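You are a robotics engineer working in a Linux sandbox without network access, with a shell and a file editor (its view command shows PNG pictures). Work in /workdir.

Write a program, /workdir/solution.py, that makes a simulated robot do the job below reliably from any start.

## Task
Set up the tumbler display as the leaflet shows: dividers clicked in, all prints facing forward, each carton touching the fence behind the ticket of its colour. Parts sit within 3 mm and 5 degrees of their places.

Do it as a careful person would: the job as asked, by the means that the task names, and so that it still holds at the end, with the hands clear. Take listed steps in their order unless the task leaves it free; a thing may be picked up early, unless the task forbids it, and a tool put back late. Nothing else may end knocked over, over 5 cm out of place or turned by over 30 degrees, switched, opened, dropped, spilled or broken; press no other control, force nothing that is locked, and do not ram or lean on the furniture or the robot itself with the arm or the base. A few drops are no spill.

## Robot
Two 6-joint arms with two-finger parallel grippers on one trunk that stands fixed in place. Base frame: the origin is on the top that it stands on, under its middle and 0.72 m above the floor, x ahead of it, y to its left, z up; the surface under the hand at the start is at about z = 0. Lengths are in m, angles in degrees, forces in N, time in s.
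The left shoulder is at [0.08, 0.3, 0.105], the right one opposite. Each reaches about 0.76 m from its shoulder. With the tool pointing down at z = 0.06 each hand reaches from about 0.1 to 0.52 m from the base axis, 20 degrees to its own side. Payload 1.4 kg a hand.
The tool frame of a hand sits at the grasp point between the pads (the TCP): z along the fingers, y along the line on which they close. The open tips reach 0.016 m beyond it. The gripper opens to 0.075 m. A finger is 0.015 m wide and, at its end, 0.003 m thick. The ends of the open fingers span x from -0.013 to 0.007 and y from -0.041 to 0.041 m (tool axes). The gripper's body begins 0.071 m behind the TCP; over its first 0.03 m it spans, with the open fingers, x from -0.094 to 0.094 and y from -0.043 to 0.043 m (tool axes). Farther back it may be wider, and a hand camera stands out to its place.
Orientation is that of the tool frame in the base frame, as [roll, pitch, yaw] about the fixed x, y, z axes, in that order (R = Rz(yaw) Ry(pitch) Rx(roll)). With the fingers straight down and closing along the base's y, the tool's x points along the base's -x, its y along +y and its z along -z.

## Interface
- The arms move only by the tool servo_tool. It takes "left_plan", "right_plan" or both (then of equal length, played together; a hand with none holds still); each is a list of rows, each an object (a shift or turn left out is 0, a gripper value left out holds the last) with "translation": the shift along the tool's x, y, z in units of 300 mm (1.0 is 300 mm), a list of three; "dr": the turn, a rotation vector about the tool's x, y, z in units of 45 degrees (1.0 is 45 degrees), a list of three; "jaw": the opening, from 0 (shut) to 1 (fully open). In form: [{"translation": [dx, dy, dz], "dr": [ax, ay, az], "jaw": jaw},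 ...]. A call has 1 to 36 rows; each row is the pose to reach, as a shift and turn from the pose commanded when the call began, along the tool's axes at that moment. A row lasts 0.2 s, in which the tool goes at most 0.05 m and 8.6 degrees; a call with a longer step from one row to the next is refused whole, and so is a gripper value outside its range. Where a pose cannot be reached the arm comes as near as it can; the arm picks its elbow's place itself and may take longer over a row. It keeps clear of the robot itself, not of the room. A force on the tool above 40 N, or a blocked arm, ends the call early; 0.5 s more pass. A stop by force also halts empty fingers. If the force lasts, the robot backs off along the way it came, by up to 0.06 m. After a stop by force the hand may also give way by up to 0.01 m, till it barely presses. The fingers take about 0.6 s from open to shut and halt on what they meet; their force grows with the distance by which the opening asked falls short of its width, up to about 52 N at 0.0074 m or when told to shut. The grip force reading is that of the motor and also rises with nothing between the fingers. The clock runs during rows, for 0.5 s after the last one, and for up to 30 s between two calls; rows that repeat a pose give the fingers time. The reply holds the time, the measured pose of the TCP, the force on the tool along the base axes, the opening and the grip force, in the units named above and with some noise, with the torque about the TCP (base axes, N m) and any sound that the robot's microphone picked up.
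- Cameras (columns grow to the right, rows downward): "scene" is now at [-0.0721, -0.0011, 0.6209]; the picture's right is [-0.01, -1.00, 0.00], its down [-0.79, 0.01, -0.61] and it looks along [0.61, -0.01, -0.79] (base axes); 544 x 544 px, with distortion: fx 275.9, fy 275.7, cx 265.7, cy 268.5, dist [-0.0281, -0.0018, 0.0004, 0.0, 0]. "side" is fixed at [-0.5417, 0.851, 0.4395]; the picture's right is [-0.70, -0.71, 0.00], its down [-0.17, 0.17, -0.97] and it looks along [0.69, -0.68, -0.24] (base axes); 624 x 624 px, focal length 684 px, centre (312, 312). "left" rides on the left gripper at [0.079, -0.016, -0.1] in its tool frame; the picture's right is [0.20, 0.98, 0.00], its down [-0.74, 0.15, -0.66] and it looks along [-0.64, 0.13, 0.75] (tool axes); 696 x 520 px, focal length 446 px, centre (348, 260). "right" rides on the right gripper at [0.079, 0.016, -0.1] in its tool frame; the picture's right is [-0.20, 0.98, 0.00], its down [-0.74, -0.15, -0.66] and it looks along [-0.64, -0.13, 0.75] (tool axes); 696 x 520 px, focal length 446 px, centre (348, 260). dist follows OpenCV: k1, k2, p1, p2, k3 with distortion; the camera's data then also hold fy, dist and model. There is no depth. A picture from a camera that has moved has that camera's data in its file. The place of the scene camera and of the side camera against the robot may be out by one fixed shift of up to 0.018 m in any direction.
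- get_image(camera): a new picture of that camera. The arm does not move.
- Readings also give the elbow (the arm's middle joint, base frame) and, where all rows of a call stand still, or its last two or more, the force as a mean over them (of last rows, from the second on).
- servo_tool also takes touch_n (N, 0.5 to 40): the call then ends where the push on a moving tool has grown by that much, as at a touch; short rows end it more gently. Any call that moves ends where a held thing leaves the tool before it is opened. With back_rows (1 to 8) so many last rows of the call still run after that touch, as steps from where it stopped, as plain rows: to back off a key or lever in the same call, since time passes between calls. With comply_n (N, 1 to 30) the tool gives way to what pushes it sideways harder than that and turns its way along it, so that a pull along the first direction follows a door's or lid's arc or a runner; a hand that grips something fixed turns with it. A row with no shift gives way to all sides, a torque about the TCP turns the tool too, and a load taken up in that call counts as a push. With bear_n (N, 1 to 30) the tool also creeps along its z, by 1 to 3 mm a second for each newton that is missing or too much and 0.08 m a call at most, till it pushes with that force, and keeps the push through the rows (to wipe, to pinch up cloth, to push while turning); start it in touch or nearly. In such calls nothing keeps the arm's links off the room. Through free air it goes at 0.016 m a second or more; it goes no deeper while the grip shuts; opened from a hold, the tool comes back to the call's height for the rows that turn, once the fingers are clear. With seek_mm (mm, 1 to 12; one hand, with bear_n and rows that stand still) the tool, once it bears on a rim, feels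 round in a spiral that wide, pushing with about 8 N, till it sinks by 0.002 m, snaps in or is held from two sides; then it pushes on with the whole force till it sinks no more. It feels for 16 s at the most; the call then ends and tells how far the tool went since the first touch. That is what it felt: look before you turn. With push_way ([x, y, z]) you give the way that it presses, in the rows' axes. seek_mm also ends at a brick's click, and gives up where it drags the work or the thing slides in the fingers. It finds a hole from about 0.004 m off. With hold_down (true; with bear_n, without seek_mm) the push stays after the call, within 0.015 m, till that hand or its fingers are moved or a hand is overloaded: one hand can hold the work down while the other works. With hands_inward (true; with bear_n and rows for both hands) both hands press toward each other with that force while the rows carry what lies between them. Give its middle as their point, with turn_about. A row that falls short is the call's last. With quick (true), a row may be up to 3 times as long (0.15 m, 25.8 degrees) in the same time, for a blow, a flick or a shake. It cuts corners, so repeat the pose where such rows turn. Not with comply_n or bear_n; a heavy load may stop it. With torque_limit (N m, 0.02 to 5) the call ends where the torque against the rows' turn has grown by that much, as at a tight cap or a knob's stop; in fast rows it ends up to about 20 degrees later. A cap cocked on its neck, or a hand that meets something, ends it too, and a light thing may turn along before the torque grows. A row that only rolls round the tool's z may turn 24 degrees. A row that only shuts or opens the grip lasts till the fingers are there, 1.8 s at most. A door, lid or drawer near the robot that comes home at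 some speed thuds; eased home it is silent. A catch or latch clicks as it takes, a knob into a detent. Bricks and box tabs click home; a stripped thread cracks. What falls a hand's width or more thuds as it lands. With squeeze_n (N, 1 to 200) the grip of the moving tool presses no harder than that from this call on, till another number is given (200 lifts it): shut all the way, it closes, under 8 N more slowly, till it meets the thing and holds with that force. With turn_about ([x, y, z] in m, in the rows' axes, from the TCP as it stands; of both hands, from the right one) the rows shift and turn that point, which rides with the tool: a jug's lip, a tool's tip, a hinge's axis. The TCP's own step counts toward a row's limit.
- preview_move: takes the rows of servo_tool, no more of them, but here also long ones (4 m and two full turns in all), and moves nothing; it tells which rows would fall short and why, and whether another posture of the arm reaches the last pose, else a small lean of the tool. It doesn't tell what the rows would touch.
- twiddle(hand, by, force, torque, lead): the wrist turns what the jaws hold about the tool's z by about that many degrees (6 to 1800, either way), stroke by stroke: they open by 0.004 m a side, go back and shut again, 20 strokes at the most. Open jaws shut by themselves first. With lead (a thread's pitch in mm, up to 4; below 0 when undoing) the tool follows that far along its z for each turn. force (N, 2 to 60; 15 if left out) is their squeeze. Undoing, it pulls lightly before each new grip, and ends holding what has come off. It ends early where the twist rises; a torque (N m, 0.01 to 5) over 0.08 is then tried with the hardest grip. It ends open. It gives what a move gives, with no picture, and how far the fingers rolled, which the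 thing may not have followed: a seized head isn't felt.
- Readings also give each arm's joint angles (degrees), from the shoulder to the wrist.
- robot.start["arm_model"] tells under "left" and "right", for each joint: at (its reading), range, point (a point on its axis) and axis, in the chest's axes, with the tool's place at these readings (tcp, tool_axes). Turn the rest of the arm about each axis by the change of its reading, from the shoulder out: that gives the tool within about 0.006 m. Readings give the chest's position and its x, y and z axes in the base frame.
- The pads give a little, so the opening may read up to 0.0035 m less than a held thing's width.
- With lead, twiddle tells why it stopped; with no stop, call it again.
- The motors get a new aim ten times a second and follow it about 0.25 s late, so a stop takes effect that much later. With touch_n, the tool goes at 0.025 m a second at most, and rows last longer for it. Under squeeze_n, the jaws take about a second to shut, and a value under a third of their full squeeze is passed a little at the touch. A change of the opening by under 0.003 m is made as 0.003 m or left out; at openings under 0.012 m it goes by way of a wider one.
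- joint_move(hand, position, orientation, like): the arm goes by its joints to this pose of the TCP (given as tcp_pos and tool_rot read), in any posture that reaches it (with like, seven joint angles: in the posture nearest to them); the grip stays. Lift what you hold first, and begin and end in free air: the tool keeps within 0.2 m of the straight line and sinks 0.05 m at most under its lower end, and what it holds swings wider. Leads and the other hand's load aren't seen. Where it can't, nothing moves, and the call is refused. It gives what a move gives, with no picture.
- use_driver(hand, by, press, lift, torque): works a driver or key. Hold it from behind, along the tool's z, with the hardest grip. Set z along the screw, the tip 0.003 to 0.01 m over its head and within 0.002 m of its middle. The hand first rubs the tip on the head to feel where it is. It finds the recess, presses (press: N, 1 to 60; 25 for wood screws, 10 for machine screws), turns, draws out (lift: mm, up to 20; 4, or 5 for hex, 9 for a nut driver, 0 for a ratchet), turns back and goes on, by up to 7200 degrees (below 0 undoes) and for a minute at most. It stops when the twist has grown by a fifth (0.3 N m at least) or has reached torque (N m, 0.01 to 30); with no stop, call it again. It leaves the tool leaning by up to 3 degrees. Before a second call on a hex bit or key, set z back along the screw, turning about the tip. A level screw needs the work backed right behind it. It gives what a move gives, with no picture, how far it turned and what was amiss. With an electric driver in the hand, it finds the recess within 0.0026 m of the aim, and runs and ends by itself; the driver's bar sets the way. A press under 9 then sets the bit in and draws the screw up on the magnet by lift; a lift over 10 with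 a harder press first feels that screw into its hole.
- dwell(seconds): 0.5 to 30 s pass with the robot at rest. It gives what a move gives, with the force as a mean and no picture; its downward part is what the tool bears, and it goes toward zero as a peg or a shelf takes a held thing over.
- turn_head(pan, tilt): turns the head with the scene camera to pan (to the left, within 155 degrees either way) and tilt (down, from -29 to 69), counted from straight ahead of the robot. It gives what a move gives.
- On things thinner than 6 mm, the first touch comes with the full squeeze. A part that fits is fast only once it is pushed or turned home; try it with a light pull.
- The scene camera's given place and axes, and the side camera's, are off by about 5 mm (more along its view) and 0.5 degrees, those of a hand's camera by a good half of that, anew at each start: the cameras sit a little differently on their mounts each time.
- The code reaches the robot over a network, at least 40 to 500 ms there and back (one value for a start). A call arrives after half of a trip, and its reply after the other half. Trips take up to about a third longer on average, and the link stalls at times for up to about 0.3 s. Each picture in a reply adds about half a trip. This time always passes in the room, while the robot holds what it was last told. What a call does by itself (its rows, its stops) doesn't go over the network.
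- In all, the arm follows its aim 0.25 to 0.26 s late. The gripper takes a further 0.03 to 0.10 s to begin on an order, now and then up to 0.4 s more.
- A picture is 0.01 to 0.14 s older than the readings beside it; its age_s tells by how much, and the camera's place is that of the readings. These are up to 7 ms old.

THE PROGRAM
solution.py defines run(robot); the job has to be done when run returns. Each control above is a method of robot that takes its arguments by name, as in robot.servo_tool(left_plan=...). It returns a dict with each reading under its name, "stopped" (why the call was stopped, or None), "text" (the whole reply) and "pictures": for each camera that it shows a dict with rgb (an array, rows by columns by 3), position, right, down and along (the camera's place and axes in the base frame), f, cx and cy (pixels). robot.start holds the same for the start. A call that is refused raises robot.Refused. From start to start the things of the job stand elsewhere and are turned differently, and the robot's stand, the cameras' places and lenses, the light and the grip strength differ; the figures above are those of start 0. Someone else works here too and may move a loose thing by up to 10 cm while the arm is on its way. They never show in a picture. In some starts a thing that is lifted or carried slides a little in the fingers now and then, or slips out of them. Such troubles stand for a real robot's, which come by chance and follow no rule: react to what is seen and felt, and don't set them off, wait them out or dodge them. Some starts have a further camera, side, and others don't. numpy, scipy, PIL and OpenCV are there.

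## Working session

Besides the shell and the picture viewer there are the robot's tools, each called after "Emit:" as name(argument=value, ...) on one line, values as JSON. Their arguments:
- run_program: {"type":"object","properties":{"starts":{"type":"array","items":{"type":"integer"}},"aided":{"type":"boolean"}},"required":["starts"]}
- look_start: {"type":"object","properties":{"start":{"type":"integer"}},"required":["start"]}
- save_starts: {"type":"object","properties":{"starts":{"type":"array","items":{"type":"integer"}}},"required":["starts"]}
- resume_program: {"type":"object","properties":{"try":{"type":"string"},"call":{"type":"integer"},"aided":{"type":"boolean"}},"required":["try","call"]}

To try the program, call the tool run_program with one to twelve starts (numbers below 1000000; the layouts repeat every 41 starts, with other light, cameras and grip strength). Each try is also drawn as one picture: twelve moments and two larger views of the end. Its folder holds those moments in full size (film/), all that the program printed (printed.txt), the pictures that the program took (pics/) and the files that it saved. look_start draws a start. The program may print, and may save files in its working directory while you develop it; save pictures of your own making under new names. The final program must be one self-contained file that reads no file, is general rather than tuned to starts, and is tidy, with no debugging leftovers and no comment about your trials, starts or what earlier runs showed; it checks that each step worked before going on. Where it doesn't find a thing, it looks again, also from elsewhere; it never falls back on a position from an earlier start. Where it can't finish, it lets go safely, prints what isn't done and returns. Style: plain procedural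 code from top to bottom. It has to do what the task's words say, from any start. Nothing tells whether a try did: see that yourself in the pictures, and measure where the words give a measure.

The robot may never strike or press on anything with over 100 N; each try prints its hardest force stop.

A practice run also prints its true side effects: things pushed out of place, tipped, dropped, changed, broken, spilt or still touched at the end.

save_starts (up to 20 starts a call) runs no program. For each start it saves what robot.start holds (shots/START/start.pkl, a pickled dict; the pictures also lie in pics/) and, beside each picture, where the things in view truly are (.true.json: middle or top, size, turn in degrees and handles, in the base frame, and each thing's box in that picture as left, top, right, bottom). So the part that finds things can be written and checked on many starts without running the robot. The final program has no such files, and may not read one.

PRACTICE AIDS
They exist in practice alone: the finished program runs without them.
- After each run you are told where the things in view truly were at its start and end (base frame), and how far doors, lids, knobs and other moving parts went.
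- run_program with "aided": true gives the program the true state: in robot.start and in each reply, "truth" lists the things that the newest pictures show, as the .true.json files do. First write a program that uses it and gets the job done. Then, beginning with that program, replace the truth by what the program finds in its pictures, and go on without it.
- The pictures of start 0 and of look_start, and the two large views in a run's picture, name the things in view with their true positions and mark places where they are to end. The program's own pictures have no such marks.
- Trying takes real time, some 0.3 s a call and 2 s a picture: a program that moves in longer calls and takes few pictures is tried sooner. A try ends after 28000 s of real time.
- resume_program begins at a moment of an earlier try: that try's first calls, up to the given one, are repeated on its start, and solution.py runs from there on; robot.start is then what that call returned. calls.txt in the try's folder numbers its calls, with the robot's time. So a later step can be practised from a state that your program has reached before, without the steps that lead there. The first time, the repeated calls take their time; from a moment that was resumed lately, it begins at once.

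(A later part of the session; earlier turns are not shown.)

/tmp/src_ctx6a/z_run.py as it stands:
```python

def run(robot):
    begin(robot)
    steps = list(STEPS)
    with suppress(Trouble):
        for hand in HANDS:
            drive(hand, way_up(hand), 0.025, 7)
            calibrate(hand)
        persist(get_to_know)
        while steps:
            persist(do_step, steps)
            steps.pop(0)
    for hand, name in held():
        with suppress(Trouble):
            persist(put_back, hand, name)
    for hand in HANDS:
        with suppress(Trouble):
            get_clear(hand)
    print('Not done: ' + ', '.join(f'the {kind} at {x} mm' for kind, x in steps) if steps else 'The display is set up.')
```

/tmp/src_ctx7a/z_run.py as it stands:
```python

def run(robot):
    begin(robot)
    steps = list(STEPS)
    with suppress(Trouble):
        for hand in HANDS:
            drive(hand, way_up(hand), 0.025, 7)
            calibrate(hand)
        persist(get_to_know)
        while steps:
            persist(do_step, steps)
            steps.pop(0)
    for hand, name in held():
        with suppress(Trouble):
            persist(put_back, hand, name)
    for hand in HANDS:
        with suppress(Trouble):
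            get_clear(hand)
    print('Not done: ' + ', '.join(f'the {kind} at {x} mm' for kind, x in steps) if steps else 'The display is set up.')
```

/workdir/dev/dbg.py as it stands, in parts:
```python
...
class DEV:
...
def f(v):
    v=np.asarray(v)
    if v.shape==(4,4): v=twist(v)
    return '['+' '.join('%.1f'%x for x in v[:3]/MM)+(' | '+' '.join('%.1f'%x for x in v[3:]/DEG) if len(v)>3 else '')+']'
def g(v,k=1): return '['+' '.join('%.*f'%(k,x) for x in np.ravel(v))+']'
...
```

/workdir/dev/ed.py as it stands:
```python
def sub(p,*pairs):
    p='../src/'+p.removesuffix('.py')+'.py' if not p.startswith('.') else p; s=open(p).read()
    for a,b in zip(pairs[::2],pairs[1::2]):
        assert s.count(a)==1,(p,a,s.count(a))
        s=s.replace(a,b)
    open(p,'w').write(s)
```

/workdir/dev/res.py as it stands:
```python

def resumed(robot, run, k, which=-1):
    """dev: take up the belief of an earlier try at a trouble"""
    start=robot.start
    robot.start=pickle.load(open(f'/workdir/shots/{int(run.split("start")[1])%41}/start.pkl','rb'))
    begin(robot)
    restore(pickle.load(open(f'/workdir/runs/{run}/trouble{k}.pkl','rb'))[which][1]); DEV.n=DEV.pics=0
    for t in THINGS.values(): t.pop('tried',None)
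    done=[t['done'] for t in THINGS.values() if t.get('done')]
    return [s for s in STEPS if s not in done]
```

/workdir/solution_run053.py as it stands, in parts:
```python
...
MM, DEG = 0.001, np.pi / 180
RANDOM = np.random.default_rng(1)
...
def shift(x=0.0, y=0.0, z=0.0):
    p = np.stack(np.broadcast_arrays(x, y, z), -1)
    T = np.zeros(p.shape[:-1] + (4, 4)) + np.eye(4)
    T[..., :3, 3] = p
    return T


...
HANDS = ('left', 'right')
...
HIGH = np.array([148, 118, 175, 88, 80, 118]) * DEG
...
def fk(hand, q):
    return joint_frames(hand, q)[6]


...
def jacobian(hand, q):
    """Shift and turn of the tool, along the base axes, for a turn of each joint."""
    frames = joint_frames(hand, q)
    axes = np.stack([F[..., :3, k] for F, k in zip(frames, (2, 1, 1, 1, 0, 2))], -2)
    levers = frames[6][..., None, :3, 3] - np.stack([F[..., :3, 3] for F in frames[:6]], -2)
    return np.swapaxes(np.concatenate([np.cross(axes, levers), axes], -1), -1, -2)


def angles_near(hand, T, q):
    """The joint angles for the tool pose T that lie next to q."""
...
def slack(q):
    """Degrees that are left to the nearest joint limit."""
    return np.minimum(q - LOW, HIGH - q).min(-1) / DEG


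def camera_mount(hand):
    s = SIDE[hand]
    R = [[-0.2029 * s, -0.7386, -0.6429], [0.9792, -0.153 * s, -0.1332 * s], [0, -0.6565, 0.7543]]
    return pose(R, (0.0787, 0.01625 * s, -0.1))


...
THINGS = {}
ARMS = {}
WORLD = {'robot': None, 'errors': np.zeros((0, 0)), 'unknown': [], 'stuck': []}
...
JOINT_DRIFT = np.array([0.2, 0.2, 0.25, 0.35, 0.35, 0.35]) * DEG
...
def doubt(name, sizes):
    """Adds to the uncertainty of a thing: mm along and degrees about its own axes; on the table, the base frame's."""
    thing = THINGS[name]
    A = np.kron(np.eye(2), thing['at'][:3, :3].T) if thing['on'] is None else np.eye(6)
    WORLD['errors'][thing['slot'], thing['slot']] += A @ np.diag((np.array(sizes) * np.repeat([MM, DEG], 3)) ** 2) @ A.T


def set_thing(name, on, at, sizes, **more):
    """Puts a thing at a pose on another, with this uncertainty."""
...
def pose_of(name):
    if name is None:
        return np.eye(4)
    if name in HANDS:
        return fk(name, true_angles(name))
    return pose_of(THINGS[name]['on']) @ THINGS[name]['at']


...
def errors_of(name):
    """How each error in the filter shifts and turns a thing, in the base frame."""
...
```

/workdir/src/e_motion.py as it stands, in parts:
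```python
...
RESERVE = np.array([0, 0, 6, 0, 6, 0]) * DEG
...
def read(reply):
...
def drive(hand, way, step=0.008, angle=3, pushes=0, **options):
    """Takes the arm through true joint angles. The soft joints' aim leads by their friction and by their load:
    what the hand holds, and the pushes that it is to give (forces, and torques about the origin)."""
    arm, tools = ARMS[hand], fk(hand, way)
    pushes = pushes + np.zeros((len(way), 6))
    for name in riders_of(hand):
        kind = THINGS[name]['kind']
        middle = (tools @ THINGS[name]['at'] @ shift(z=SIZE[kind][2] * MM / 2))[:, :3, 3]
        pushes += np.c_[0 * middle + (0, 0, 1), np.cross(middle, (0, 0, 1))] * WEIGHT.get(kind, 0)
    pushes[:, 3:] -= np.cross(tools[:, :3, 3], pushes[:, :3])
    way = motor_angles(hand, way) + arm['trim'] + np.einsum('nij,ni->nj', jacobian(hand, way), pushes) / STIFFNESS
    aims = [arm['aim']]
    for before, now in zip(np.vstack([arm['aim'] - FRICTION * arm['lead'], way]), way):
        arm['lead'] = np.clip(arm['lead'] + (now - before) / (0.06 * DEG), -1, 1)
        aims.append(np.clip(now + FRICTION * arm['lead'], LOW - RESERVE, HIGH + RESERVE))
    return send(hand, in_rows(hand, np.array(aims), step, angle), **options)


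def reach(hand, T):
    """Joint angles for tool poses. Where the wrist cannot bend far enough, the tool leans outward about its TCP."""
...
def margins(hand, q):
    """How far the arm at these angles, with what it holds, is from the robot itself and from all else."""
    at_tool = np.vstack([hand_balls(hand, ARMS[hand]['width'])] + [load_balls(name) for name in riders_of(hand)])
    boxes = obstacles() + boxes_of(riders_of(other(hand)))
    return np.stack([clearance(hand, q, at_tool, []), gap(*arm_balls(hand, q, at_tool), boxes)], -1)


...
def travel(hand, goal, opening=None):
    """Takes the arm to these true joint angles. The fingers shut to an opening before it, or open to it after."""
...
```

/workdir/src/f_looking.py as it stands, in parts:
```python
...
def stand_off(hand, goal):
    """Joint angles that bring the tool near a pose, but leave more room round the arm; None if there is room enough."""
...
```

```bash
cd /workdir; cat src/z_run.py; grep -n "bias" src/*.py | cut -c1-170; sed -n 1,60p dev/dbg.py
```

```text
def set_up(steps):
    """Works off the steps. The display is looked over once the cartons are in, and again at the end."""
    for hand in HANDS:
        drive(hand, way_up(hand), 0.025, 7)
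        calibrate(hand)
    persist(get_to_know)
    for _ in range(2 * len(STEPS)):
        persist(do_step, steps)
        if steps.pop(0)[0] == 'carton' and steps == STEPS[-3:]:
            steps[:0] = persist(review, 'carton', 'fence')
        if not steps:
            steps[:0] = persist(review, 'carton', 'header', 'fence', 'ticket', 'carton')
        if not steps:
            return
    raise Trouble('parts keep coming out of place')


def run(robot):
    begin(robot)
    steps = list(STEPS)
    try:
        set_up(steps)
        print('The display is set up.')
    except troubles() as trouble:
        left = ', '.join(f'the {kind} at {x} mm' for kind, x in steps)
        print(f'Not done: {left or "the last check"} ({trouble}).')
    for action in (put_back, lay_down):
        with suppress(Trouble):
            persist(lambda: [action(hand, name) for hand, name in held()])
    for hand in HANDS:
        get_clear(hand)
src/d_belief.py:61:    return ARMS[hand]['q'] + ARMS[hand]['bias'] + sag(hand, ARMS[hand]['q'])
src/d_belief.py:65:    return q - ARMS[hand]['bias'] - sag(hand, q)
src/d_belief.py:144:                arm['bias'] = arm['bias'] + change[arm['slot']]
src/e_motion.py:106:        over = np.clip(q[..., 3] - ARMS[hand]['bias'][3] - HIGH[3] + DEG, 0, 6 * DEG)
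src/f_looking.py:84:    (own, room), spare = margins(hand, q).T, slack(q - ARMS[hand]['bias'])
src/g_grasps.py:117:    score = np.minimum((slack(q - ARMS[hand]['bias']).min(0) - 1) / 20, 1)
src/g_grasps.py:122:        score[some] = np.minimum(score[some], np.minimum(slack(aim - ARMS[hand]['bias']) / 10 + 0.2, room))
src/l_survey.py:14:        ARMS[hand] = dict(bias=np.zeros(6), slot=new_slot(), lead=np.zeros(6), trim=np.zeros(6), heard='', away=None,
import os,pickle,time
class DEV:
    n=0; last=None; im=None; log=[]; out='.'; quiet=False; truth=None
    def draw(im,view,model,T,boxes,col,scale=1):
        k,uv,n=in_sight(view,model,T,boxes)
        for u in uv: cv2.circle(im,tuple((((u+.5)*scale-.5)*16).astype(int)),12,col,-1,cv2.LINE_AA,4)
    def image(view,scale=1):
        im=np.clip(view['rgb'][...,::-1],0,255).astype('u1').copy()
        return cv2.resize(im,None,fx=scale,fy=scale,interpolation=cv2.INTER_CUBIC)
    def located(view,name,m,T0,T1,boxes,share,seen,z,found):
        if view['rgb'] is not DEV.last: DEV.last=view['rgb']; DEV.n+=1; DEV.im=DEV.image(view); DEV.row=0
        if not found: DEV.draw(DEV.im,view,m,T0,boxes,(255,0,255))
        DEV.draw(DEV.im,view,m,T1,boxes,(0,255,0) if found else (0,0,255)); DEV.row+=1
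        cv2.putText(DEV.im,f'{DEV.n} {name} {share:.2f} {seen} z{norm(z):.1f}',(4,len(DEV.im)-16*DEV.row+10),0,.5,(0,255,255),1,cv2.LINE_AA)
        cv2.imwrite(f'{DEV.out}/v{DEV.n:03d}.jpg',DEV.im)
        v=twist(inv(T0)@T1)
        if not DEV.quiet: print(f'    v{DEV.n} {view["camera"][:5]} {name} {"ok" if found else "MISS"} {share:.2f}/{seen} z={norm(z):.1f}',f(v))
def f(v):
    v=np.asarray(v)
    if v.shape==(4,4): v=twist(v)
    return '['+' '.join('%.1f'%x for x in v[:3]/MM)+(' | '+' '.join('%.1f'%x for x in v[3:]/DEG) if len(v)>3 else '')+']'
def g(v,k=1): return '['+' '.join('%.*f'%(k,x) for x in np.ravel(v))+']'
def _sent(hand,part,opening,options,reply):
    DEV.log.append(('move',hand,np.vstack([ARMS[hand]['aim'],part]),ARMS[hand]['q'],opening,options,{k:v for k,v in reply.items() if k!='truth'}))
    if reply.get('truth'): DEV.truth=reply['truth']
DEV.sent=_sent
DEV.say=lambda *a:print(*a,flush=True)
def _true(x):
    return place(*x['centre'][:2],x['yaw']*DEG+(np.pi/2 if 'divider' in x['name'] else 0),x['centre'][2])
def _check(name):
    tr=WORLD['robot'].truth if hasattr(WORLD['robot'],'truth') else None
    if not tr: return
    D=[x for x in tr if 'deck' in x['name']]; k=THINGS[name]['kind']; c=pose_of(name)@shift(z=SIZE[k][2]/2e3)
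    X=[x for x in tr if k in x['name']]
    if not D or not X: return
    x=min(X,key=lambda x:norm(x['centre']-c[:3,3])); D=place(*D[0]['centre'][:2],D[0]['yaw']*DEG)
    print('  TRUE',name,'in deck',f((inv(D)@_true(x))[:3,3]),'believed',f((inv(pose_of('deck'))@c)[:3,3]),'tilt',x['tilt'],'yaw',round(np.degrees(yaw_of(inv(D)@_true(x)))),x['foot_top_z'])
DEV.check=_check
def _end():
    tr=WORLD['robot'].get_image(camera='scene').get('truth') or []
    D=[place(*x['centre'][:2],x['yaw']*DEG) for x in tr if 'deck' in x['name']]
    for x in tr if D else []: print('END',x['name'],f((inv(D[0])@_true(x))[:3,3]),'tilt',x['tilt'],'yaw',round(np.degrees(yaw_of(inv(D[0])@_true(x)))))
DEV.end=_end
DEV.trail=[]; DEV.placed={}
def _felt(way,start,held):
    k=int(np.abs(way).argmax()); t=np.array(DEV.trail); DEV.trail=[]
    print('  feel',g(way,0),'from',f(start),'to',f(t[-1,:3]*MM),'held' if held else 'free',len(t))
    print('    trail',' '.join('%.1f%s/%.1f'%(r[k],'' if k==2 else ',%.1f'%r[2],r[3]) for r in t))
DEV.felt=_felt
def _moved(tr):
    D=[place(*x['centre'][:2],x['yaw']*DEG) for x in tr if 'deck' in x['name']]
    for x in tr if D else []:
        p=(inv(D[0])@_true(x))[:3,3]/MM; z=[v for k,v in (('carton',81),('ticket',26),('fence',25),('divider',36)) if k in x['name']]
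        if z and abs(p[0])<110 and abs(p[1])<86 and abs(p[2]-z[0])<2:
            key=(x['name'],round(p[0]/33)); v=np.r_[p[:2],x['tilt']]; old=DEV.placed.get(key)
            if old is None or (np.abs(v-old)>(2.4,2.2,2.5)).any():
                if old is not None: print('  MOVED',key,g(old),'->',g(v),'v',DEV.n)
                DEV.placed[key]=v
class Spy:
    def __init__(s,r): s.r=r; s.truth=r.start.get('truth'); s.start=r.start; s.Refused=r.Refused
```

```bash
cd /workdir; cat > dev/bias.py <<'E'
import pickle, numpy as np, glob, sys, os
np.set_printoptions(precision=1, suppress=True, linewidth=220)
for d in sorted(sum([glob.glob(f'/workdir/runs/{r}*') for r in sys.argv[1:]],[])):
    if not os.path.exists(d+'/log.pkl'): continue
    L=pickle.load(open(d+'/log.pkl','rb'))
    if len(L)<300: continue
    out=[]
    for hand,s in (('left',-1),('right',1)):
        P=np.array([-25*s,-30,72,48,0,0])
        B=np.array([P-np.degrees(x[2][-1]) for x in L if x[0]=='move' and x[1]==hand and np.abs(P-np.degrees(x[2][-1])).max()<16])
        lo=min(np.degrees(x[3][2]) for x in L if x[0]=='move' and x[1]==hand)
        out.append(f'{hand[0]} max {np.abs(B).max(0)} minelbow {lo:.0f}')
    print(os.path.basename(d).ljust(16), ' | '.join(out))
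E
python3 dev/bias.py 04 05
```

```text
043_start252     l max [1.2 2.2 4.5 5.  1.6 1.7] minelbow 42 | r max [2.2 1.4 1.1 3.3 2.  5.1] minelbow 49
043_start262     l max [2.8 2.  3.4 4.7 2.8 3.4] minelbow 40 | r max [4.4 1.3 2.  1.  4.7 3.5] minelbow 47
043_start281     l max [1.9 1.5 2.6 3.8 2.7 2.3] minelbow 56 | r max [1.5 1.5 2.8 1.3 1.4 1.7] minelbow 33
043_start282     l max [4.3 6.2 6.8 4.2 3.8 4.8] minelbow 42 | r max [1.9 1.9 1.4 5.4 5.5 4.1] minelbow 31
043_start283     l max [1.1 2.3 4.7 3.1 2.  4.4] minelbow 40 | r max [1.1 1.4 2.  0.9 1.5 1.1] minelbow 49
043_start284     l max [4.  2.2 2.7 5.6 2.3 2.2] minelbow 36 | r max [2.8 3.1 3.9 2.  2.  5.9] minelbow 30
045_start285     l max [1.6 2.6 3.3 2.  2.6 2. ] minelbow 45 | r max [1.6 2.  3.4 2.9 1.4 4.6] minelbow 41
051_start253     l max [1.7 2.3 2.4 3.  1.2 4.2] minelbow 55 | r max [5.6 4.5 2.6 3.3 4.  4. ] minelbow 44
051_start285     l max [3.  2.  4.6 4.1 4.1 2.6] minelbow 35 | r max [3.1 5.4 7.1 7.4 3.6 6.2] minelbow 31
051_start286     l max [2.1 2.3 3.9 2.  2.8 4.7] minelbow 31 | r max [3.2 0.5 0.9 3.6 3.6 4.1] minelbow 54
052_start285     l max [ 1.6  6.7 13.7  8.4  2.9  2.3] minelbow 36 | r max [1.4 2.6 2.3 3.2 1.4 4.6] minelbow 70
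054_start3005    l max [ 4.2  7.4 13.8  4.9  2.3  4.7] minelbow 4 | r max [3.4 1.  2.8 2.2 1.5 1.2] minelbow 54
054_start3007    l max [3.5 2.4 5.1 5.2 1.9 2.2] minelbow 35 | r max [1.1 1.4 3.  1.8 2.2 3. ] minelbow 39
054_start3008    l max [2.4 3.3 4.6 3.8 5.  2.4] minelbow 33 | r max [3.8 2.8 3.3 5.7 3.1 3.2] minelbow 38
```

```bash
cd /workdir; sed -n 296,318p runs/054_start3007/out.txt | cut -c1-200;  sed -n 350,385p runs/054_start3007/out.txt | cut -c1-200; sed -n 1,75p src/l_survey.py; grep -c "no clear way" runs/0[345]*/out.txt | grep -v ":0"
```

```text
    v88 left  header ok 0.95/73 z=0.4 [-0.1 -0.0 -0.0 | 0.0 -0.1 0.0]
  gripped 0.0032 [2.8 -1.6 -0.7 | 0.1 -0.2 -0.0]
    v89 left  header ok 0.96/26 z=1.1 [-2.9 0.8 0.0 | 0.3 0.2 0.1]
  ways [47.0 45.7 -3.6 -8.2] -1 -1 [1.4 2.4]
    standoff [28 40] [10 -1 12] [153 154] [40 33]
    travel left 3 gap [3 103 126 126 28] [3.1] [-56 27 64 32 -2 4] [0] room [3]
    watch right ('header', 'deck') 115 [2.49 2.69 2.81]
    travel right 0 gap [54 61 49 58 50] [47.2] [4 -44 112 79 -28 36] [0] room [107]
    v90 right deck ok 0.85/683 z=0.7 [0.4 -0.3 -4.3 | -0.3 0.0 -0.2]
    v91 scene deck ok 0.66/695 z=0.3 [0.0 -0.1 0.0 | 0.0 0.0 -0.1]
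    v92 left  deck MISS 0.00/0 z=0.0 [0.0 0.0 0.0 | 0.0 0.0 -0.0]
    v93 right header ok 0.84/252 z=2.4 [-1.6 -7.9 -9.6 | -1.0 0.7 -0.6]
    v94 scene header ok 0.78/191 z=1.2 [0.2 -0.5 0.1 | 0.1 0.1 0.1]
    v95 left  header ok 0.96/24 z=0.3 [0.0 -0.3 0.0 | -0.1 -0.0 0.0]
  offset [-0.1 -6.9 48.2 | 4.0 -2.9 -0.5] sd [0.4 0.5 0.6 | 0.2 0.2 0.2] [array([ 0. , -0.5,  0.2])]
  TRUE header in deck [-4.8 56.8 156.0] believed [-5.1 57.4 155.2] tilt 4 yaw -1 [0.056, 0.255]
    v96 right deck ok 0.80/675 z=0.3 [0.1 0.1 -0.1 | 0.0 0.0 -0.0]
    v97 scene deck ok 0.67/661 z=0.2 [-0.0 -0.0 0.0 | -0.0 0.0 -0.0]
    v98 left  deck MISS 0.00/0 z=0.0 [0.0 0.0 -0.0 | 0.0 -0.0 0.0]
    v99 right header ok 0.79/246 z=1.4 [1.2 -2.4 -0.4 | -0.2 -0.1 -0.4]
    v100 scene header ok 0.81/167 z=0.3 [0.0 0.0 0.0 | 0.0 0.0 0.0]
    v101 left  header ok 0.78/28 z=0.5 [-0.1 0.3 -0.0 | 0.1 0.0 0.1]
  offset [2.9 -2.5 36.2 | 4.4 -3.8 -0.3] sd [0.3 0.5 0.5 | 0.2 0.2 0.2] [array([ 1.4, -2. ,  1.3])]
    v103 scene leaflet stand ok 0.88/330 z=0.8 [0.1 -0.0 -0.1 | -0.0 -0.0 -0.1]
    v103 scene yellow carton ok 0.84/217 z=0.2 [-0.0 0.0 0.0 | -0.0 -0.0 -0.0]
    v103 scene pink carton ok 0.90/231 z=0.2 [-0.0 -0.0 0.0 | -0.0 -0.0 -0.0]
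    v103 scene blue carton ok 0.90/231 z=0.4 [-0.1 0.0 0.0 | -0.0 -0.0 -0.0]
  deck ease [1.00 0.87 0.86 0.75 0.46 0.46 0.46 0.39 0.27 0.27 0.27 0.27] 0.874239528261751
PLAN header 0 0.9527210884353742 left [-37.5 0.0 160.0 | 0.0 135.0 0.0]
    standoff [2 43] [2 4 44] [192 162] [43 31]
    travel left 3 gap [-2 122 127 103 43] [-1.6] [-52 23 56 56 3 3] [0] room [-2]
    v104 left  deck MISS 0.00/0 z=0.0 [0.0 0.0 0.0 | -0.0 -0.0 -0.0]
    offlook misses the deck
    v105 left  header ok 0.89/136 z=0.8 [2.1 -1.7 0.7 | 0.2 -0.6 -0.5]
    offlook deck [1.6 1.5 0.4]
    travel left 3 gap [42 68 113 110 9] [8.7] [-53 19 73 43 3 3] [0] room [9]
    v106 left  deck ok 0.91/45 z=0.5 [-1.8 0.7 -2.1 | 0.1 0.1 0.0]
    v106 left  header ok 0.90/123 z=1.0 [1.7 0.3 -2.1 | -0.3 -0.3 0.2]
    v107 left  deck ok 0.90/77 z=1.0 [1.0 -0.5 1.4 | 0.1 -0.3 -0.1]
    v107 left  header ok 0.91/80 z=0.8 [-0.7 -0.1 0.3 | 0.0 0.1 -0.0]
  gripped 0.0032 [4.2 -0.9 0.0 | 0.1 0.2 -0.2]
    v108 left  header ok 0.93/54 z=1.1 [0.3 0.9 -0.7 | 0.3 0.7 0.1]
  ways [48.5 46.9 -4.7 -8.2] -1 -1 [1.4 3.5]
    standoff [28 42] [3 2 14] [169 164] [43 38]
    travel left 3 gap [7 106 107 103 28] [6.6] [-56 23 65 42 -2 4] [0] room [7]
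    watch right ('header', 'deck') 121 [2.66 2.76 2.88]
    travel right 0 gap [51 59 48 60 42] [41.7] [17 -44 112 79 -14 11] [0] room [107]
    v109 right deck ok 0.75/609 z=0.3 [0.6 -1.1 -0.4 | -0.2 0.0 0.0]
    v110 scene deck ok 0.64/641 z=0.1 [-0.0 0.0 0.0 | 0.0 0.0 -0.0]
    v111 left  deck MISS 0.00/0 z=0.0 [0.0 0.0 0.0 | 0.0 -0.0 0.0]
    v112 right header~ ok 0.82/198 z=3.2 [-5.6 -1.2 -31.1 | -0.8 2.2 -0.5]
    v113 scene header ok 0.75/227 z=1.8 [0.1 -0.0 0.1 | 0.5 0.1 0.6]
    v114 left  header ok 0.95/51 z=0.8 [-1.7 0.4 -0.0 | 0.0 -0.1 0.1]
  offset [-0.1 0.4 27.7 | 4.4 -1.7 0.0] sd [0.4 0.6 0.5 | 0.2 0.2 0.2] [array([-0.2,  0.4,  0.3])]
  TRUE header in deck [-3.5 64.3 133.0] believed [-3.0 65.0 132.5] tilt 5 yaw -1 [0.035, 0.232]
    v115 right deck ok 0.85/608 z=0.6 [0.0 0.1 0.0 | 0.1 0.0 0.0]
    v116 scene deck ok 0.69/607 z=0.1 [-0.0 0.0 0.0 | 0.0 -0.0 0.0]
    v117 left  deck MISS 0.00/0 z=0.0 [0.0 0.0 0.0 | -0.0 0.0 0.0]
    v118 right header ok 0.91/197 z=1.0 [0.5 2.0 -0.4 | 0.3 -0.2 -0.0]

# ---------------------------------------------------------------- looking round

CARTONS = [colour + ' carton' for colour in LANES]
# What stands on the table, with its height.
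STANDING = {'header rack': 0.2, 'leaflet stand': 0.27, 'deck': 0.04, 'divider rack': 0.07,
            **dict.fromkeys(CARTONS, 0.13), 'ticket rack': 0.05}


def begin(robot):
    """Sets up what is known of the robot itself."""
    WORLD['robot'] = robot
    for hand in HANDS:
        ARMS[hand] = dict(bias=np.zeros(6), slot=new_slot(), lead=np.zeros(6), trim=np.zeros(6), heard='', away=None,
                          K=make_view(robot.start['pictures'][hand])['K'])
        WORLD['errors'][ARMS[hand]['slot'], ARMS[hand]['slot']] = np.diag(JOINT_ERRORS ** 2)
        set_thing(hand + ' camera', hand, camera_mount(hand), (3, 3, 3, 0.3, 0.3, 0.3))
        set_thing(hand + ' fingers', hand, np.eye(4), [0] * 6, shape=finger_shape(hand, OPENING))
    set_thing('mast', None, np.eye(4), (9, 9, 9, 0, 0, 0))
    set_thing('head', 'mast', make_view(robot.start['pictures']['scene'])['T'], [0] * 6)
    set_thing('scene camera', 'head', np.eye(4), (3, 3, 5, 0.5, 0.5, 0.5))
    read(robot.start)
    for arm in ARMS.values():
        arm['aim'] = arm['seen'] = arm['q']


def way_up(hand):
    """A way to the parking place that needs no knowledge of the room: the fingertips rise straight up first."""
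    start = pose_of(hand)
    heights, tilts = np.meshgrid(np.linspace(0, 0.24 - start[2, 3], 30), np.arange(60) * DEG, indexing='ij')
    q = ik(hand, shift(z=heights) @ start @ turn(1, -tilts))
    way = q[np.arange(30), (np.minimum(slack(q), 3) - tilts).argmax(1)]
    way = np.vstack([true_angles(hand), way[slack(way) > 0]])
    return np.vstack([way, np.linspace(way[-1], PARKED[hand], 60)[1:]])


def calibrate(hand):
    """Finds where a hand's camera sits from how it sees the fingers."""
    view = take_view(hand)
    locate({**view, 'free': view['bare']}, hand + ' fingers')


def missing():
    names = [*STANDING, *(name for name, thing in THINGS.items() if thing['kind'] in TELLING)]
    return [name for name in names if name not in THINGS or THINGS[name].get('lost') and THINGS[name]['on'] is None]


def find(view, name, least=0.35):
    """Looks for a thing anywhere on the table, or round where it was; a rack comes with its parts.
    A carton that was lost may have fallen over; a plate lies on the table, on a rack or where it was laid.
    Tells whether it was found with at least this rating."""
    known, kind = name in THINGS, kind_of(name)
    area = (pose_of(name)[:2, 3], 0.25 + 0.2 * len(THINGS[name].get('decoys', []))) if known else ((0.3, 0), 0.75)
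    rests, sizes = [np.eye(4)] + [LYING['carton']] * (known and name in CARTONS), (50, 50, 0.1, 0.02, 0.02, 10)
    if kind in TELLING:
        rests = shift(z=[0, 0.021] + [pose_of(name)[2, 3]] * int(pose_of(name)[2, 3] > 0.1)) @ LYING[kind]
        rests = [*rests, *rests @ turn(2, np.pi)] if kind == 'ticket' else rests
        sizes = (50, 50, 10, 7, 7, 10)
    rating, T = max((search(view, name, rest, *area) for rest in rests), key=lambda pair: pair[0])
    if rating < least:
        return False
    set_thing(name, None, T, sizes, kind=kind, shape=SHAPES[kind])
    if name in CARTONS:
        THINGS[name].update(colour=name.split()[0], votes=np.zeros(4))
    for part, at in {} if known else RACKS.get(name, {}).items():
        set_thing(part, name, at, IN_SLOT, kind=part.split()[0], shape=SHAPES[part.split()[0]])
        if 'ticket' in part:
            THINGS[part].update(votes=np.zeros(4), paints=np.zeros(3))
    THINGS[name]['lost'] = not locate(view, name, False)
    for part in [name] + riders_of(name):
        if 'votes' in THINGS[part]:
            read_print(view, part)
    return not THINGS[name]['lost']


runs/031_start265/out.txt:1
runs/036_start275/out.txt:2
runs/054_start3007/out.txt:3
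```

```bash
cd /workdir/dev; grep -n "RESERVE\|TOOL_DRIFT" ../src/*.py *.py | cut -c1-150; grep -n "def restore" -A14 res.py dbg.py | cut -c1-200; python3 - <<'E'
from ed import sub
sub('a_geometry', '''BASE = {'left': np.array([0.06, 0.3, 0.105]), 'right': np.array([0.06, -0.3, 0.105])}
''', '''# Where each arm is mounted, and that place shifted by the part of the tool's error that the joints don't explain.
MOUNT = {'left': np.array([0.06, 0.3, 0.105]), 'right': np.array([0.06, -0.3, 0.105])}
BASE = dict(MOUNT)
''')
sub('d_belief', '''# A Kalman filter holds the errors of the arms' joints and the poses''', '''# A Kalman filter holds the errors of the arms and the poses''',
'''TOOL_DRIFT = 3.5 * MM
# Usual doubts, in mm along and degrees about the three axes.
''', '''# Usual doubts, in mm along and degrees about the three axes.
TOOL_DRIFT = (3.5, 3.5, 3.5, 0, 0, 0)
''',
'''        A = errors_of(None)
        A[:, ARMS[name]['slot']]''', '''        A = errors_of(name + ' base')
        A[:, ARMS[name]['slot']]''',
'''            for arm in ARMS.values():
                arm['bias'] = arm['bias'] + change[arm['slot']]
''', '''            for hand, arm in ARMS.items():
                arm['bias'], BASE[hand] = arm['bias'] + change[arm['slot']], pose_of(hand + ' base')[:3, 3]
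''',
'''The joints' errors drift as an arm moves."""''', '''An arm's errors drift as it moves."""''',
'''        ARMS[eye]['q'] = angles_near(eye, view['T'] @ inv(camera_mount(eye)), ARMS[eye]['q'])
''', '''        ARMS[eye]['q'] = read_angles(eye, view['T'] @ inv(camera_mount(eye)), ARMS[eye]['q'])
''',
'''        J = jacobian(hand, arm['q'])
        shifts = np.linalg.solve(J.T @ J + 1e-4 * np.eye(6), J[:3].T)
        spread = np.c_[np.diag(JOINT_DRIFT), shifts * TOOL_DRIFT * min(1, moved / 30)]
        WORLD['errors'][arm['slot'], arm['slot']] += spread @ spread.T * (0.15 * (moved > 0.2) + min(1, moved / 30))
''', '''        share = 0.15 * (moved > 0.2) + min(1, moved / 30)
        WORLD['errors'][arm['slot'], arm['slot']] += np.diag(JOINT_DRIFT ** 2) * share
        doubt(hand + ' base', np.multiply(TOOL_DRIFT, min(1, moved / 30) * share ** 0.5))
''')
sub('a_geometry', '''def angles_near(hand, T, q):
    """The joint angles for the tool pose T that lie next to q."""
    weight = np.repeat([1, 0.1], 3)
''', '''def read_angles(hand, T, q):
    """The motors' angles next to q with which the robot reads the tool pose T."""
    T, weight = shift(*BASE[hand] - MOUNT[hand]) @ T, np.repeat([1, 0.1], 3)
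''')
sub('e_motion', '''arm['q'] = angles_near(hand,''', '''arm['q'] = read_angles(hand,''',
'''RESERVE = np.array([0, 0, 6, 0, 6, 0]) * DEG
''', '''# How far the motors' aim may go. A nearly straight elbow could bend through to the other side.
AIM_LIMITS = np.array([[-148, -88, 27, -88, -86, -118], [148, 118, 181, 88, 86, 118]]) * DEG
''',
'''LOW - RESERVE, HIGH + RESERVE))''', '''*AIM_LIMITS))''',
'''    arm, tools = ARMS[hand], fk(hand, way)
''', '''    arm, tools = ARMS[hand], fk(hand, way)
    if slack(way[-1]) < -7:
        raise Trouble('a pose is out of reach')
''',
'''def find_way(hand, start, goal):''', '''def stand_off(hand, T):
    """Joint angles that bring the tool near a pose, but leave more room round the arm."""
    steps = np.vstack([np.zeros(3), RANDOM.normal(0, 0.03, (600, 3))])
    q = reach(hand, shift(*steps.T) @ T)
    (own, room), spare = margins(hand, q).T, slack(q - ARMS[hand]['bias'])
    fits = (spare > np.clip(spare[0], 0, 8) - 0.5) & (own > min(own[0], 0.02) - 0.001)
    best = (np.minimum(room, 0.04) - 0.15 * norm(steps, axis=1) + fits).argmax()
    DEV.say('    standoff', g(room[[0, best]] / MM, 0), g(steps[best] / MM, 0), g(own[[0, best]] / MM, 0), g(spare[[0, best]], 0))  #D
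    return q[best]


def find_way(hand, start, goal):''',
'''    for scatters in ((0, 25, 15, 8, 30, 12, 6), (50, 30, 15, 8, 20, 10, 4), (70, 40, 25, 12, 30, 15, 6)) * 2:
        best = np.linspace(start, goal, 4)
''', '''    for k, scatters in enumerate(SCATTERS * 3):
        best = np.linspace(start, goal, 4)
        if k % 2:
            best[1:3] = [stand_off(hand, fk(hand, end)) for end in (start, goal)]
''',
'''

class Trouble(''', '''# By how many degrees the corners of a way are scattered, from round to round, in each search for a better one.
SCATTERS = (0, 25, 15, 8, 30, 12, 6), (0, 4, 15, 8, 20, 10, 4), (50, 30, 15, 8, 20, 10, 4), (70, 40, 25, 12, 30, 15, 6)


class Trouble(''')
sub('f_looking', '''def stand_off(hand, goal):
    """Joint angles that bring the tool near a pose, but leave more room round the arm; None if there is room enough."""
    steps = np.vstack([np.zeros(3), RANDOM.normal(0, 0.03, (600, 3))])
    q = reach(hand, shift(*steps.T) @ goal)
    (own, room), spare = margins(hand, q).T, slack(q - ARMS[hand]['bias'])
    fits = (spare > min(spare[0], 5) - 0.5) & (own > min(own[0], 0.02) - 0.001)
    best = (np.minimum(room, 0.04) - 0.15 * norm(steps, axis=1) + fits).argmax()
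    DEV.say('    standoff', g(room[[0, best]] / MM, 0), g(steps[best] / MM, 0), g(own[[0, best]] / MM, 0), g(spare[[0, best]], 0))  #D
    return q[best] if room[0] < 0.025 else None


''', '',
'''    before = stand_off(hand, goal)
    if before is not None:
        travel(hand, before, opening)
''', '''    if margins(hand, reach(hand, goal))[1] < 0.03:
        travel(hand, stand_off(hand, goal), opening)
''',
'''g((inv(pose_of(name)) @ pose_of(hand) - was)[:3, 3] / MM))  #D''', '''g((inv(pose_of(name)) @ pose_of(hand) - was)[:3, 3] / MM), 'base', f(BASE[hand] - MOUNT[hand]), 'bias', g(ARMS[hand]['bias'] / DEG))  #D''')
sub('j_deck', '''shift(*BASE[hand][:2])''', '''shift(*MOUNT[hand][:2])''')
sub('l_survey', '''        set_thing(hand + ' camera', hand,''', '''        set_thing(hand + ' base', None, shift(*MOUNT[hand]), [0] * 6)
        set_thing(hand + ' camera', hand,''')
E
grep -n "angles_near" ../src/*.py *.py | cut -c1-120; grep -n "THINGS.items()\|THINGS.values()\|in THINGS\b" ../src/*.py | cut -c1-190
```

```text
../src/d_belief.py:10:TOOL_DRIFT = 3.5 * MM
../src/d_belief.py:162:        spread = np.c_[np.diag(JOINT_DRIFT), shifts * TOOL_DRIFT * min(1, moved / 30)]
../src/e_motion.py:9:RESERVE = np.array([0, 0, 6, 0, 6, 0]) * DEG
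../src/e_motion.py:98:        aims.append(np.clip(now + FRICTION * arm['lead'], LOW - RESERVE, HIGH + RESERVE))
dbg.py:96:def restore(s):
dbg.py-97-    import copy
dbg.py-98-    T,A,WORLD['errors'],DEV.pics,DEV.n=copy.deepcopy(s); THINGS.clear(); THINGS.update(T); ARMS.update(A)
dbg.py-99-    for n,t in THINGS.items(): t['shape']=SHAPES.get(t['kind'] or n) if 'fingers' not in n else finger_shape(n.split()[0],.075)
dbg.py-100-_take_view=take_view
dbg.py-101-def take_view(eye):
dbg.py-102-    DEV.ring=DEV.ring[-11:]+[(eye,snapshot())]
dbg.py-103-    return _take_view(eye)
dbg.py-104-def _trouble(self,*a):
dbg.py-105-    Exception.__init__(self,*a)
dbg.py-106-    if 'OFFLINE' in globals(): return
dbg.py-107-    import traceback
dbg.py-108-    DEV.troubles+=1; print('RAISE',DEV.troubles,*a,'@',' '.join(x.name for x in traceback.extract_stack()[-7:-1]),'call',len(DEV.log)+DEV.pics)
dbg.py-109-    if DEV.troubles<12: pickle.dump(DEV.ring+[('now',snapshot())],open(f'trouble{DEV.troubles}.pkl','wb'))
dbg.py-110-Trouble.__init__=_trouble
an56.py:5:    return angles_near(h,pose(R,r[h+'_tcp_pos']),q*DEG)
an57.py:5:    return angles_near(h,pose(R,r[h+'_tcp_pos']),q*DEG)
an58.py:5:    return angles_near(h,pose(R,r[h+'_tcp_pos']),q*DEG)
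../src/d_belief.py:36:    if name not in THINGS:
../src/d_belief.py:97:            for part in THINGS[name]['shape']['blocks']]
../src/d_belief.py:101:    return [part for part, thing in THINGS.items() if thing['on'] == name and thing['kind']]
../src/d_belief.py:141:            for thing in THINGS.values():
../src/e_motion.py:165:    standing = [name for name, thing in THINGS.items() if thing['on'] not in HANDS and name not in left_out]
../src/f_looking.py:14:                if 'votes' in THINGS[name]:
../src/f_search.py:22:    return 'carton' if 'carton' in name else THINGS[name]['kind'] if name in THINGS else name
../src/f_search.py:124:    if name not in THINGS:
../src/f_search.py:127:    others = boxes_of([thing for thing in THINGS if thing != name and thing not in riders])
../src/g_grasps.py:36:    return [name for name, thing in THINGS.items() if thing['kind'] == kind and not thing.get('done')
../src/l_survey.py:45:    names = [*STANDING, *(name for name, thing in THINGS.items() if thing['kind'] in TELLING)]
../src/l_survey.py:46:    return [name for name in names if name not in THINGS or THINGS[name].get('lost') and THINGS[name]['on'] is None]
../src/l_survey.py:53:    known, kind = name in THINGS, kind_of(name)
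../src/l_survey.py:72:        if 'votes' in THINGS[part]:
../src/l_survey.py:117:    if 'leaflet stand' in THINGS:
../src/l_survey.py:133:                parts = [part for part in riders_of(base or name) if 'votes' in THINGS[part] and part != name]
../src/m_steps.py:83:        if name in THINGS and THINGS[name]['on'] is None and not locate(view, name):
../src/m_steps.py:130:        names = [name for name, thing in THINGS.items() if thing['kind'] == kind and thing.get('done')]
../src/m_steps.py:183:    for name, thing in list(THINGS.items()):
../src/m_steps.py:187:    for name in [name for name, thing in THINGS.items() if thing.get('lost') and name not in missing()]:
```

```bash
cd /workdir/dev; python3 - <<'E'
from ed import sub
sub('e_motion', '''# How far the motors' aim may go. A nearly straight elbow could bend through to the other side.
AIM_LIMITS = np.array([[-148, -88, 27, -88, -86, -118], [148, 118, 181, 88, 86, 118]]) * DEG
''', '''RESERVE = np.array([0, 0, 6, 0, 6, 0]) * DEG
''',
'''*AIM_LIMITS))''', '''LOW - RESERVE, HIGH + RESERVE))''',
'''    aims = [arm['aim']]
''', '''    way += np.maximum(0, 27 * DEG - way[:, 2:3]) * (0, -0.5, 1, -0.5, 0, 0)
    aims = [arm['aim']]
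''',
'''    what the hand holds, and the pushes that it is to give (forces, and torques about the origin)."""''',
'''    what the hand holds, and the pushes that it is to give (forces, and torques about the origin).
    The elbow is never quite stretched, or it could bend through to the other side."""''')
s=open('dbg.py').read()
s=s.replace("THINGS.update(T); ARMS.update(A)\n","THINGS.update(T); ARMS.update(A)\n    for h in HANDS:\n        if h+' base' not in THINGS: set_thing(h+' base',None,shift(*MOUNT[h]),[0]*6)\n        BASE[h]=pose_of(h+' base')[:3,3]\n")
open('dbg.py','w').write(s)
E
python3 build.py final; python3 names.py | grep -v 'shadows\|unused . \|unused .* in '; python3 build.py; sed -n 1,16p ../src/e_motion.py; sed -n 82,106p ../src/e_motion.py; cat all3.sh; ls *.py | tr '\n' ' ' | cut -c1-100
```

```text
unused globals {'pinch_set', '_', 'run', 'grasp_set'}
long lines [] 2735
# ---------------------------------------------------------------- moving an arm

ROOM = [box(shift(z=-1), (4000, 4000, 1000)), box(shift(-0.04), (150, 80, 700)), box(np.eye(4), (100, 100, 100))]
PARKED = {hand: np.array([-25 * SIDE[hand], -30, 72, 48, 0, 0]) * DEG for hand in HANDS}
STIFFNESS = np.array([80, 80, 80, 10, 10, 10])
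SHORT = 'the arm did not get there'
EMPTY = 0.0012
WEIGHT = {'header': 0.45, 'carton': 1.0}
RESERVE = np.array([0, 0, 6, 0, 6, 0]) * DEG
FRICTION = np.array([0.12, 0.25, 0.14, 0.16, 0.18, 0.16]) * DEG
# By how many degrees the corners of a way are scattered, from round to round, in each search for a better one.
SCATTERS = (0, 25, 15, 8, 30, 12, 6), (0, 4, 15, 8, 20, 10, 4), (50, 30, 15, 8, 20, 10, 4), (70, 40, 25, 12, 30, 15, 6)


class Trouble(Exception):
    """A step did not work."""
    marks = np.linspace(0, count[-1], int(count[-1]) + 2)[1:]
    return np.stack([np.interp(marks, count, angles) for angles in way.T], 1)


def drive(hand, way, step=0.008, angle=3, pushes=0, **options):
    """Takes the arm through true joint angles. The soft joints' aim leads by their friction and by their load:
    what the hand holds, and the pushes that it is to give (forces, and torques about the origin).
    The elbow is never quite stretched, or it could bend through to the other side."""
    arm, tools = ARMS[hand], fk(hand, way)
    if slack(way[-1]) < -7:
        raise Trouble('a pose is out of reach')
    pushes = pushes + np.zeros((len(way), 6))
    for name in riders_of(hand):
        kind = THINGS[name]['kind']
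        middle = (tools @ THINGS[name]['at'] @ shift(z=SIZE[kind][2] * MM / 2))[:, :3, 3]
        pushes += np.c_[0 * middle + (0, 0, 1), np.cross(middle, (0, 0, 1))] * WEIGHT.get(kind, 0)
    pushes[:, 3:] -= np.cross(tools[:, :3, 3], pushes[:, :3])
    way = motor_angles(hand, way) + arm['trim'] + np.einsum('nij,ni->nj', jacobian(hand, way), pushes) / STIFFNESS
    way += np.maximum(0, 27 * DEG - way[:, 2:3]) * (0, -0.5, 1, -0.5, 0, 0)
    aims = [arm['aim']]
    for before, now in zip(np.vstack([arm['aim'] - FRICTION * arm['lead'], way]), way):
        arm['lead'] = np.clip(arm['lead'] + (now - before) / (0.06 * DEG), -1, 1)
        aims.append(np.clip(now + FRICTION * arm['lead'], LOW - RESERVE, HIGH + RESERVE))
    return send(hand, in_rows(hand, np.array(aims), step, angle), **options)

(timeout 570 python3 t3.py $(seq 0 2 40) > /tmp/a.txt 2>&1 & timeout 570 python3 t3.py $(seq 1 2 40) > /tmp/b.txt 2>&1; wait); sort -n /tmp/a.txt /tmp/b.txt | sed 's/0\././g; s/ [lr]\.[6-9]//g; s/ [lr]1.0//g'
an1.py an10.py an11.py an12.py an13.py an14.py an15.py an16.py an2.py an20.py an21.py an22.py an3.py
```

Emit:
run_program(starts=[3005,285,3009], aided=true)

```text
start 3005: the program ran to its end; ended at 3294 s after 2140 calls; force stops 3, the hardest at 55 N; side effects: none; picture: runs/055_start3005/film.png
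truly, at the start (base frame, m): display deck middle [0.361, 0.043, 0.019], turned 140.0 degrees; front fence middle [0.593, 0.185, 0.023], turned -135.0 degrees; header board middle [0.625, 0.153, 0.1], turned -135.0 degrees; little tumbler carton middle [0.101, -0.142, 0.063], turned 40.0 degrees; yellow price ticket middle [0.064, -0.106, 0.024], turned -135.0 degrees; little tumbler carton middle [0.223, -0.243, 0.063], turned 79.0 degrees; pink price ticket middle [0.02, -0.15, 0.024], turned -135.0 degrees; little tumbler carton middle [0.247, -0.062, 0.063], turned 79.0 degrees; blue price ticket middle [0.107, -0.062, 0.024], turned -135.0 degrees; lane divider middle [0.523, 0.297, 0.034], turned -135.0 degrees; lane divider middle [0.495, 0.269, 0.034], turned -135.0 degrees; lane divider middle [0.467, 0.24, 0.034], turned -135.0 degrees; lane divider middle [0.438, 0.212, 0.034], turned -135.0 degrees; leaflet middle [0.461, -0.291, 0.133], turned -128.0 degrees
truly, at the end (base frame, m): display deck middle [0.244, 0.12, 0.019], turned -100.0 degrees; front fence middle [0.592, 0.185, 0.023], turned -135.0 degrees; header board middle [0.315, 0.108, 0.102], turned -100.0 degrees; little tumbler carton middle [0.101, -0.142, 0.063], turned 40.0 degrees; yellow price ticket middle [0.064, -0.106, 0.024], turned -135.0 degrees; little tumbler carton middle [0.223, -0.243, 0.063], turned 79.0 degrees; pink price ticket middle [0.02, -0.15, 0.024], turned -135.0 degrees; little tumbler carton middle [0.239, -0.066, 0.063], turned 77.0 degrees; blue price ticket middle [0.107, -0.062, 0.024], turned -135.0 degrees; lane divider middle [0.246, 0.087, 0.036], turned -100.0 degrees; lane divider middle [0.257, 0.152, 0.036], turned -100.0 degrees; lane divider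 middle [0.269, 0.217, 0.036], turned -100.0 degrees; lane divider middle [0.235, 0.022, 0.036], turned -100.0 degrees

start 285: the program ran to its end; ended at 1693 s after 1159 calls; force stops 0; side effects: none; picture: runs/055_start285/film.png
truly, at the start (base frame, m): display deck middle [0.392, -0.219, 0.019], turned -73.0 degrees; front fence middle [0.438, 0.1, 0.023], turned -90.0 degrees; header board middle [0.484, 0.1, 0.1], turned -90.0 degrees; little tumbler carton middle [0.506, -0.483, 0.063], turned 53.0 degrees; yellow price ticket middle [0.27, -0.48, 0.024], turned -90.0 degrees; little tumbler carton middle [0.333, -0.626, 0.063], turned -43.0 degrees; pink price ticket middle [0.27, -0.542, 0.024], turned -90.0 degrees; little tumbler carton middle [0.354, -0.483, 0.063], turned -122.0 degrees; blue price ticket middle [0.27, -0.418, 0.024], turned -90.0 degrees; lane divider middle [0.31, 0.13, 0.034], turned -90.0 degrees; lane divider middle [0.31, 0.09, 0.034], turned -90.0 degrees; lane divider middle [0.31, 0.05, 0.034], turned -90.0 degrees; lane divider middle [0.31, 0.01, 0.034], turned -90.0 degrees; tumbler shipping case middle [0.7, 0.31, 0.068], turned -87.0 degrees
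truly, at the end (base frame, m): display deck middle [0.368, -0.166, 0.019], turned 1.0 degrees; front fence middle [0.369, -0.219, 0.025], turned -179.0 degrees; header board middle [0.368, -0.092, 0.102], turned 1.0 degrees; little tumbler carton middle [0.301, -0.189, 0.081], turned 0.0 degrees; yellow price ticket middle [0.303, -0.243, 0.026], turned 1.0 degrees; little tumbler carton middle [0.369, -0.189, 0.081], turned 1.0 degrees; pink price ticket middle [0.369, -0.241, 0.026], turned 1.0 degrees; little tumbler carton middle [0.433, -0.188, 0.081], turned 1.0 degrees; blue price ticket middle [0.436, -0.241, 0.026], turned 1.0 degrees; lane divider middle [0.467, -0.157, 0.036], turned 1.0 degrees; lane divider middle [0.401, -0.158, 0.036], turned 0.0 degrees; lane divider middle [0.335, -0.159, 0.036], turned 0.0 degrees; lane divider middle [0.269, -0.159, 0.036], turned 0.0 degrees

start 3009: the program ran to its end; ended at 2580 s after 1666 calls; force stops 0; side effects: lane box pink on the floor; picture: runs/055_start3009/film.png
truly, at the start (base frame, m): display deck middle [0.244, -0.114, 0.019], turned -22.0 degrees; front fence middle [0.288, 0.2, 0.023], turned -90.0 degrees; header board middle [0.334, 0.2, 0.1], turned -90.0 degrees; little tumbler carton middle [0.357, -0.396, 0.063], turned 70.0 degrees; yellow price ticket middle [0.12, -0.38, 0.024], turned -90.0 degrees; little tumbler carton middle [0.215, -0.503, 0.063], turned -14.0 degrees; pink price ticket middle [0.12, -0.442, 0.024], turned -90.0 degrees; little tumbler carton middle [0.248, -0.336, 0.063], turned 69.0 degrees; blue price ticket middle [0.12, -0.318, 0.024], turned -90.0 degrees; lane divider middle [0.16, 0.23, 0.034], turned -90.0 degrees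; lane divider middle [0.16, 0.19, 0.034], turned -90.0 degrees; lane divider middle [0.16, 0.15, 0.034], turned -90.0 degrees; lane divider middle [0.16, 0.11, 0.034], turned -90.0 degrees; tumbler shipping case middle [0.55, 0.41, 0.068], turned -87.0 degrees; leaflet middle [0.538, -0.091, 0.133], turned -97.0 degrees
truly, at the end (base frame, m): display deck middle [0.237, -0.141, 0.019], turned -41.0 degrees; front fence middle [0.203, -0.18, 0.025], turned 139.0 degrees; header board middle [0.286, -0.085, 0.102], turned -41.0 degrees; little tumbler carton middle [0.174, -0.115, 0.081], turned -41.0 degrees; yellow price ticket middle [0.137, -0.154, 0.026], turned -41.0 degrees; little tumbler carton middle [0.071, 0.938, -0.692], turned -69.0 degrees; pink price ticket middle [0.187, -0.198, 0.026], turned -41.0 degrees; little tumbler carton middle [0.282, -0.191, 0.081], turned -35.0 degrees; blue price ticket middle [0.237, -0.241, 0.026], turned -41.0 degrees; lane divider middle [0.317, -0.2, 0.036], turned 139.0 degrees; lane divider middle [0.267, -0.156, 0.036], turned -41.0 degrees; lane divider middle [0.168, -0.07, 0.036], turned -41.0 degrees; lane divider middle [0.217, -0.113, 0.036], turned -41.0 degrees
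```

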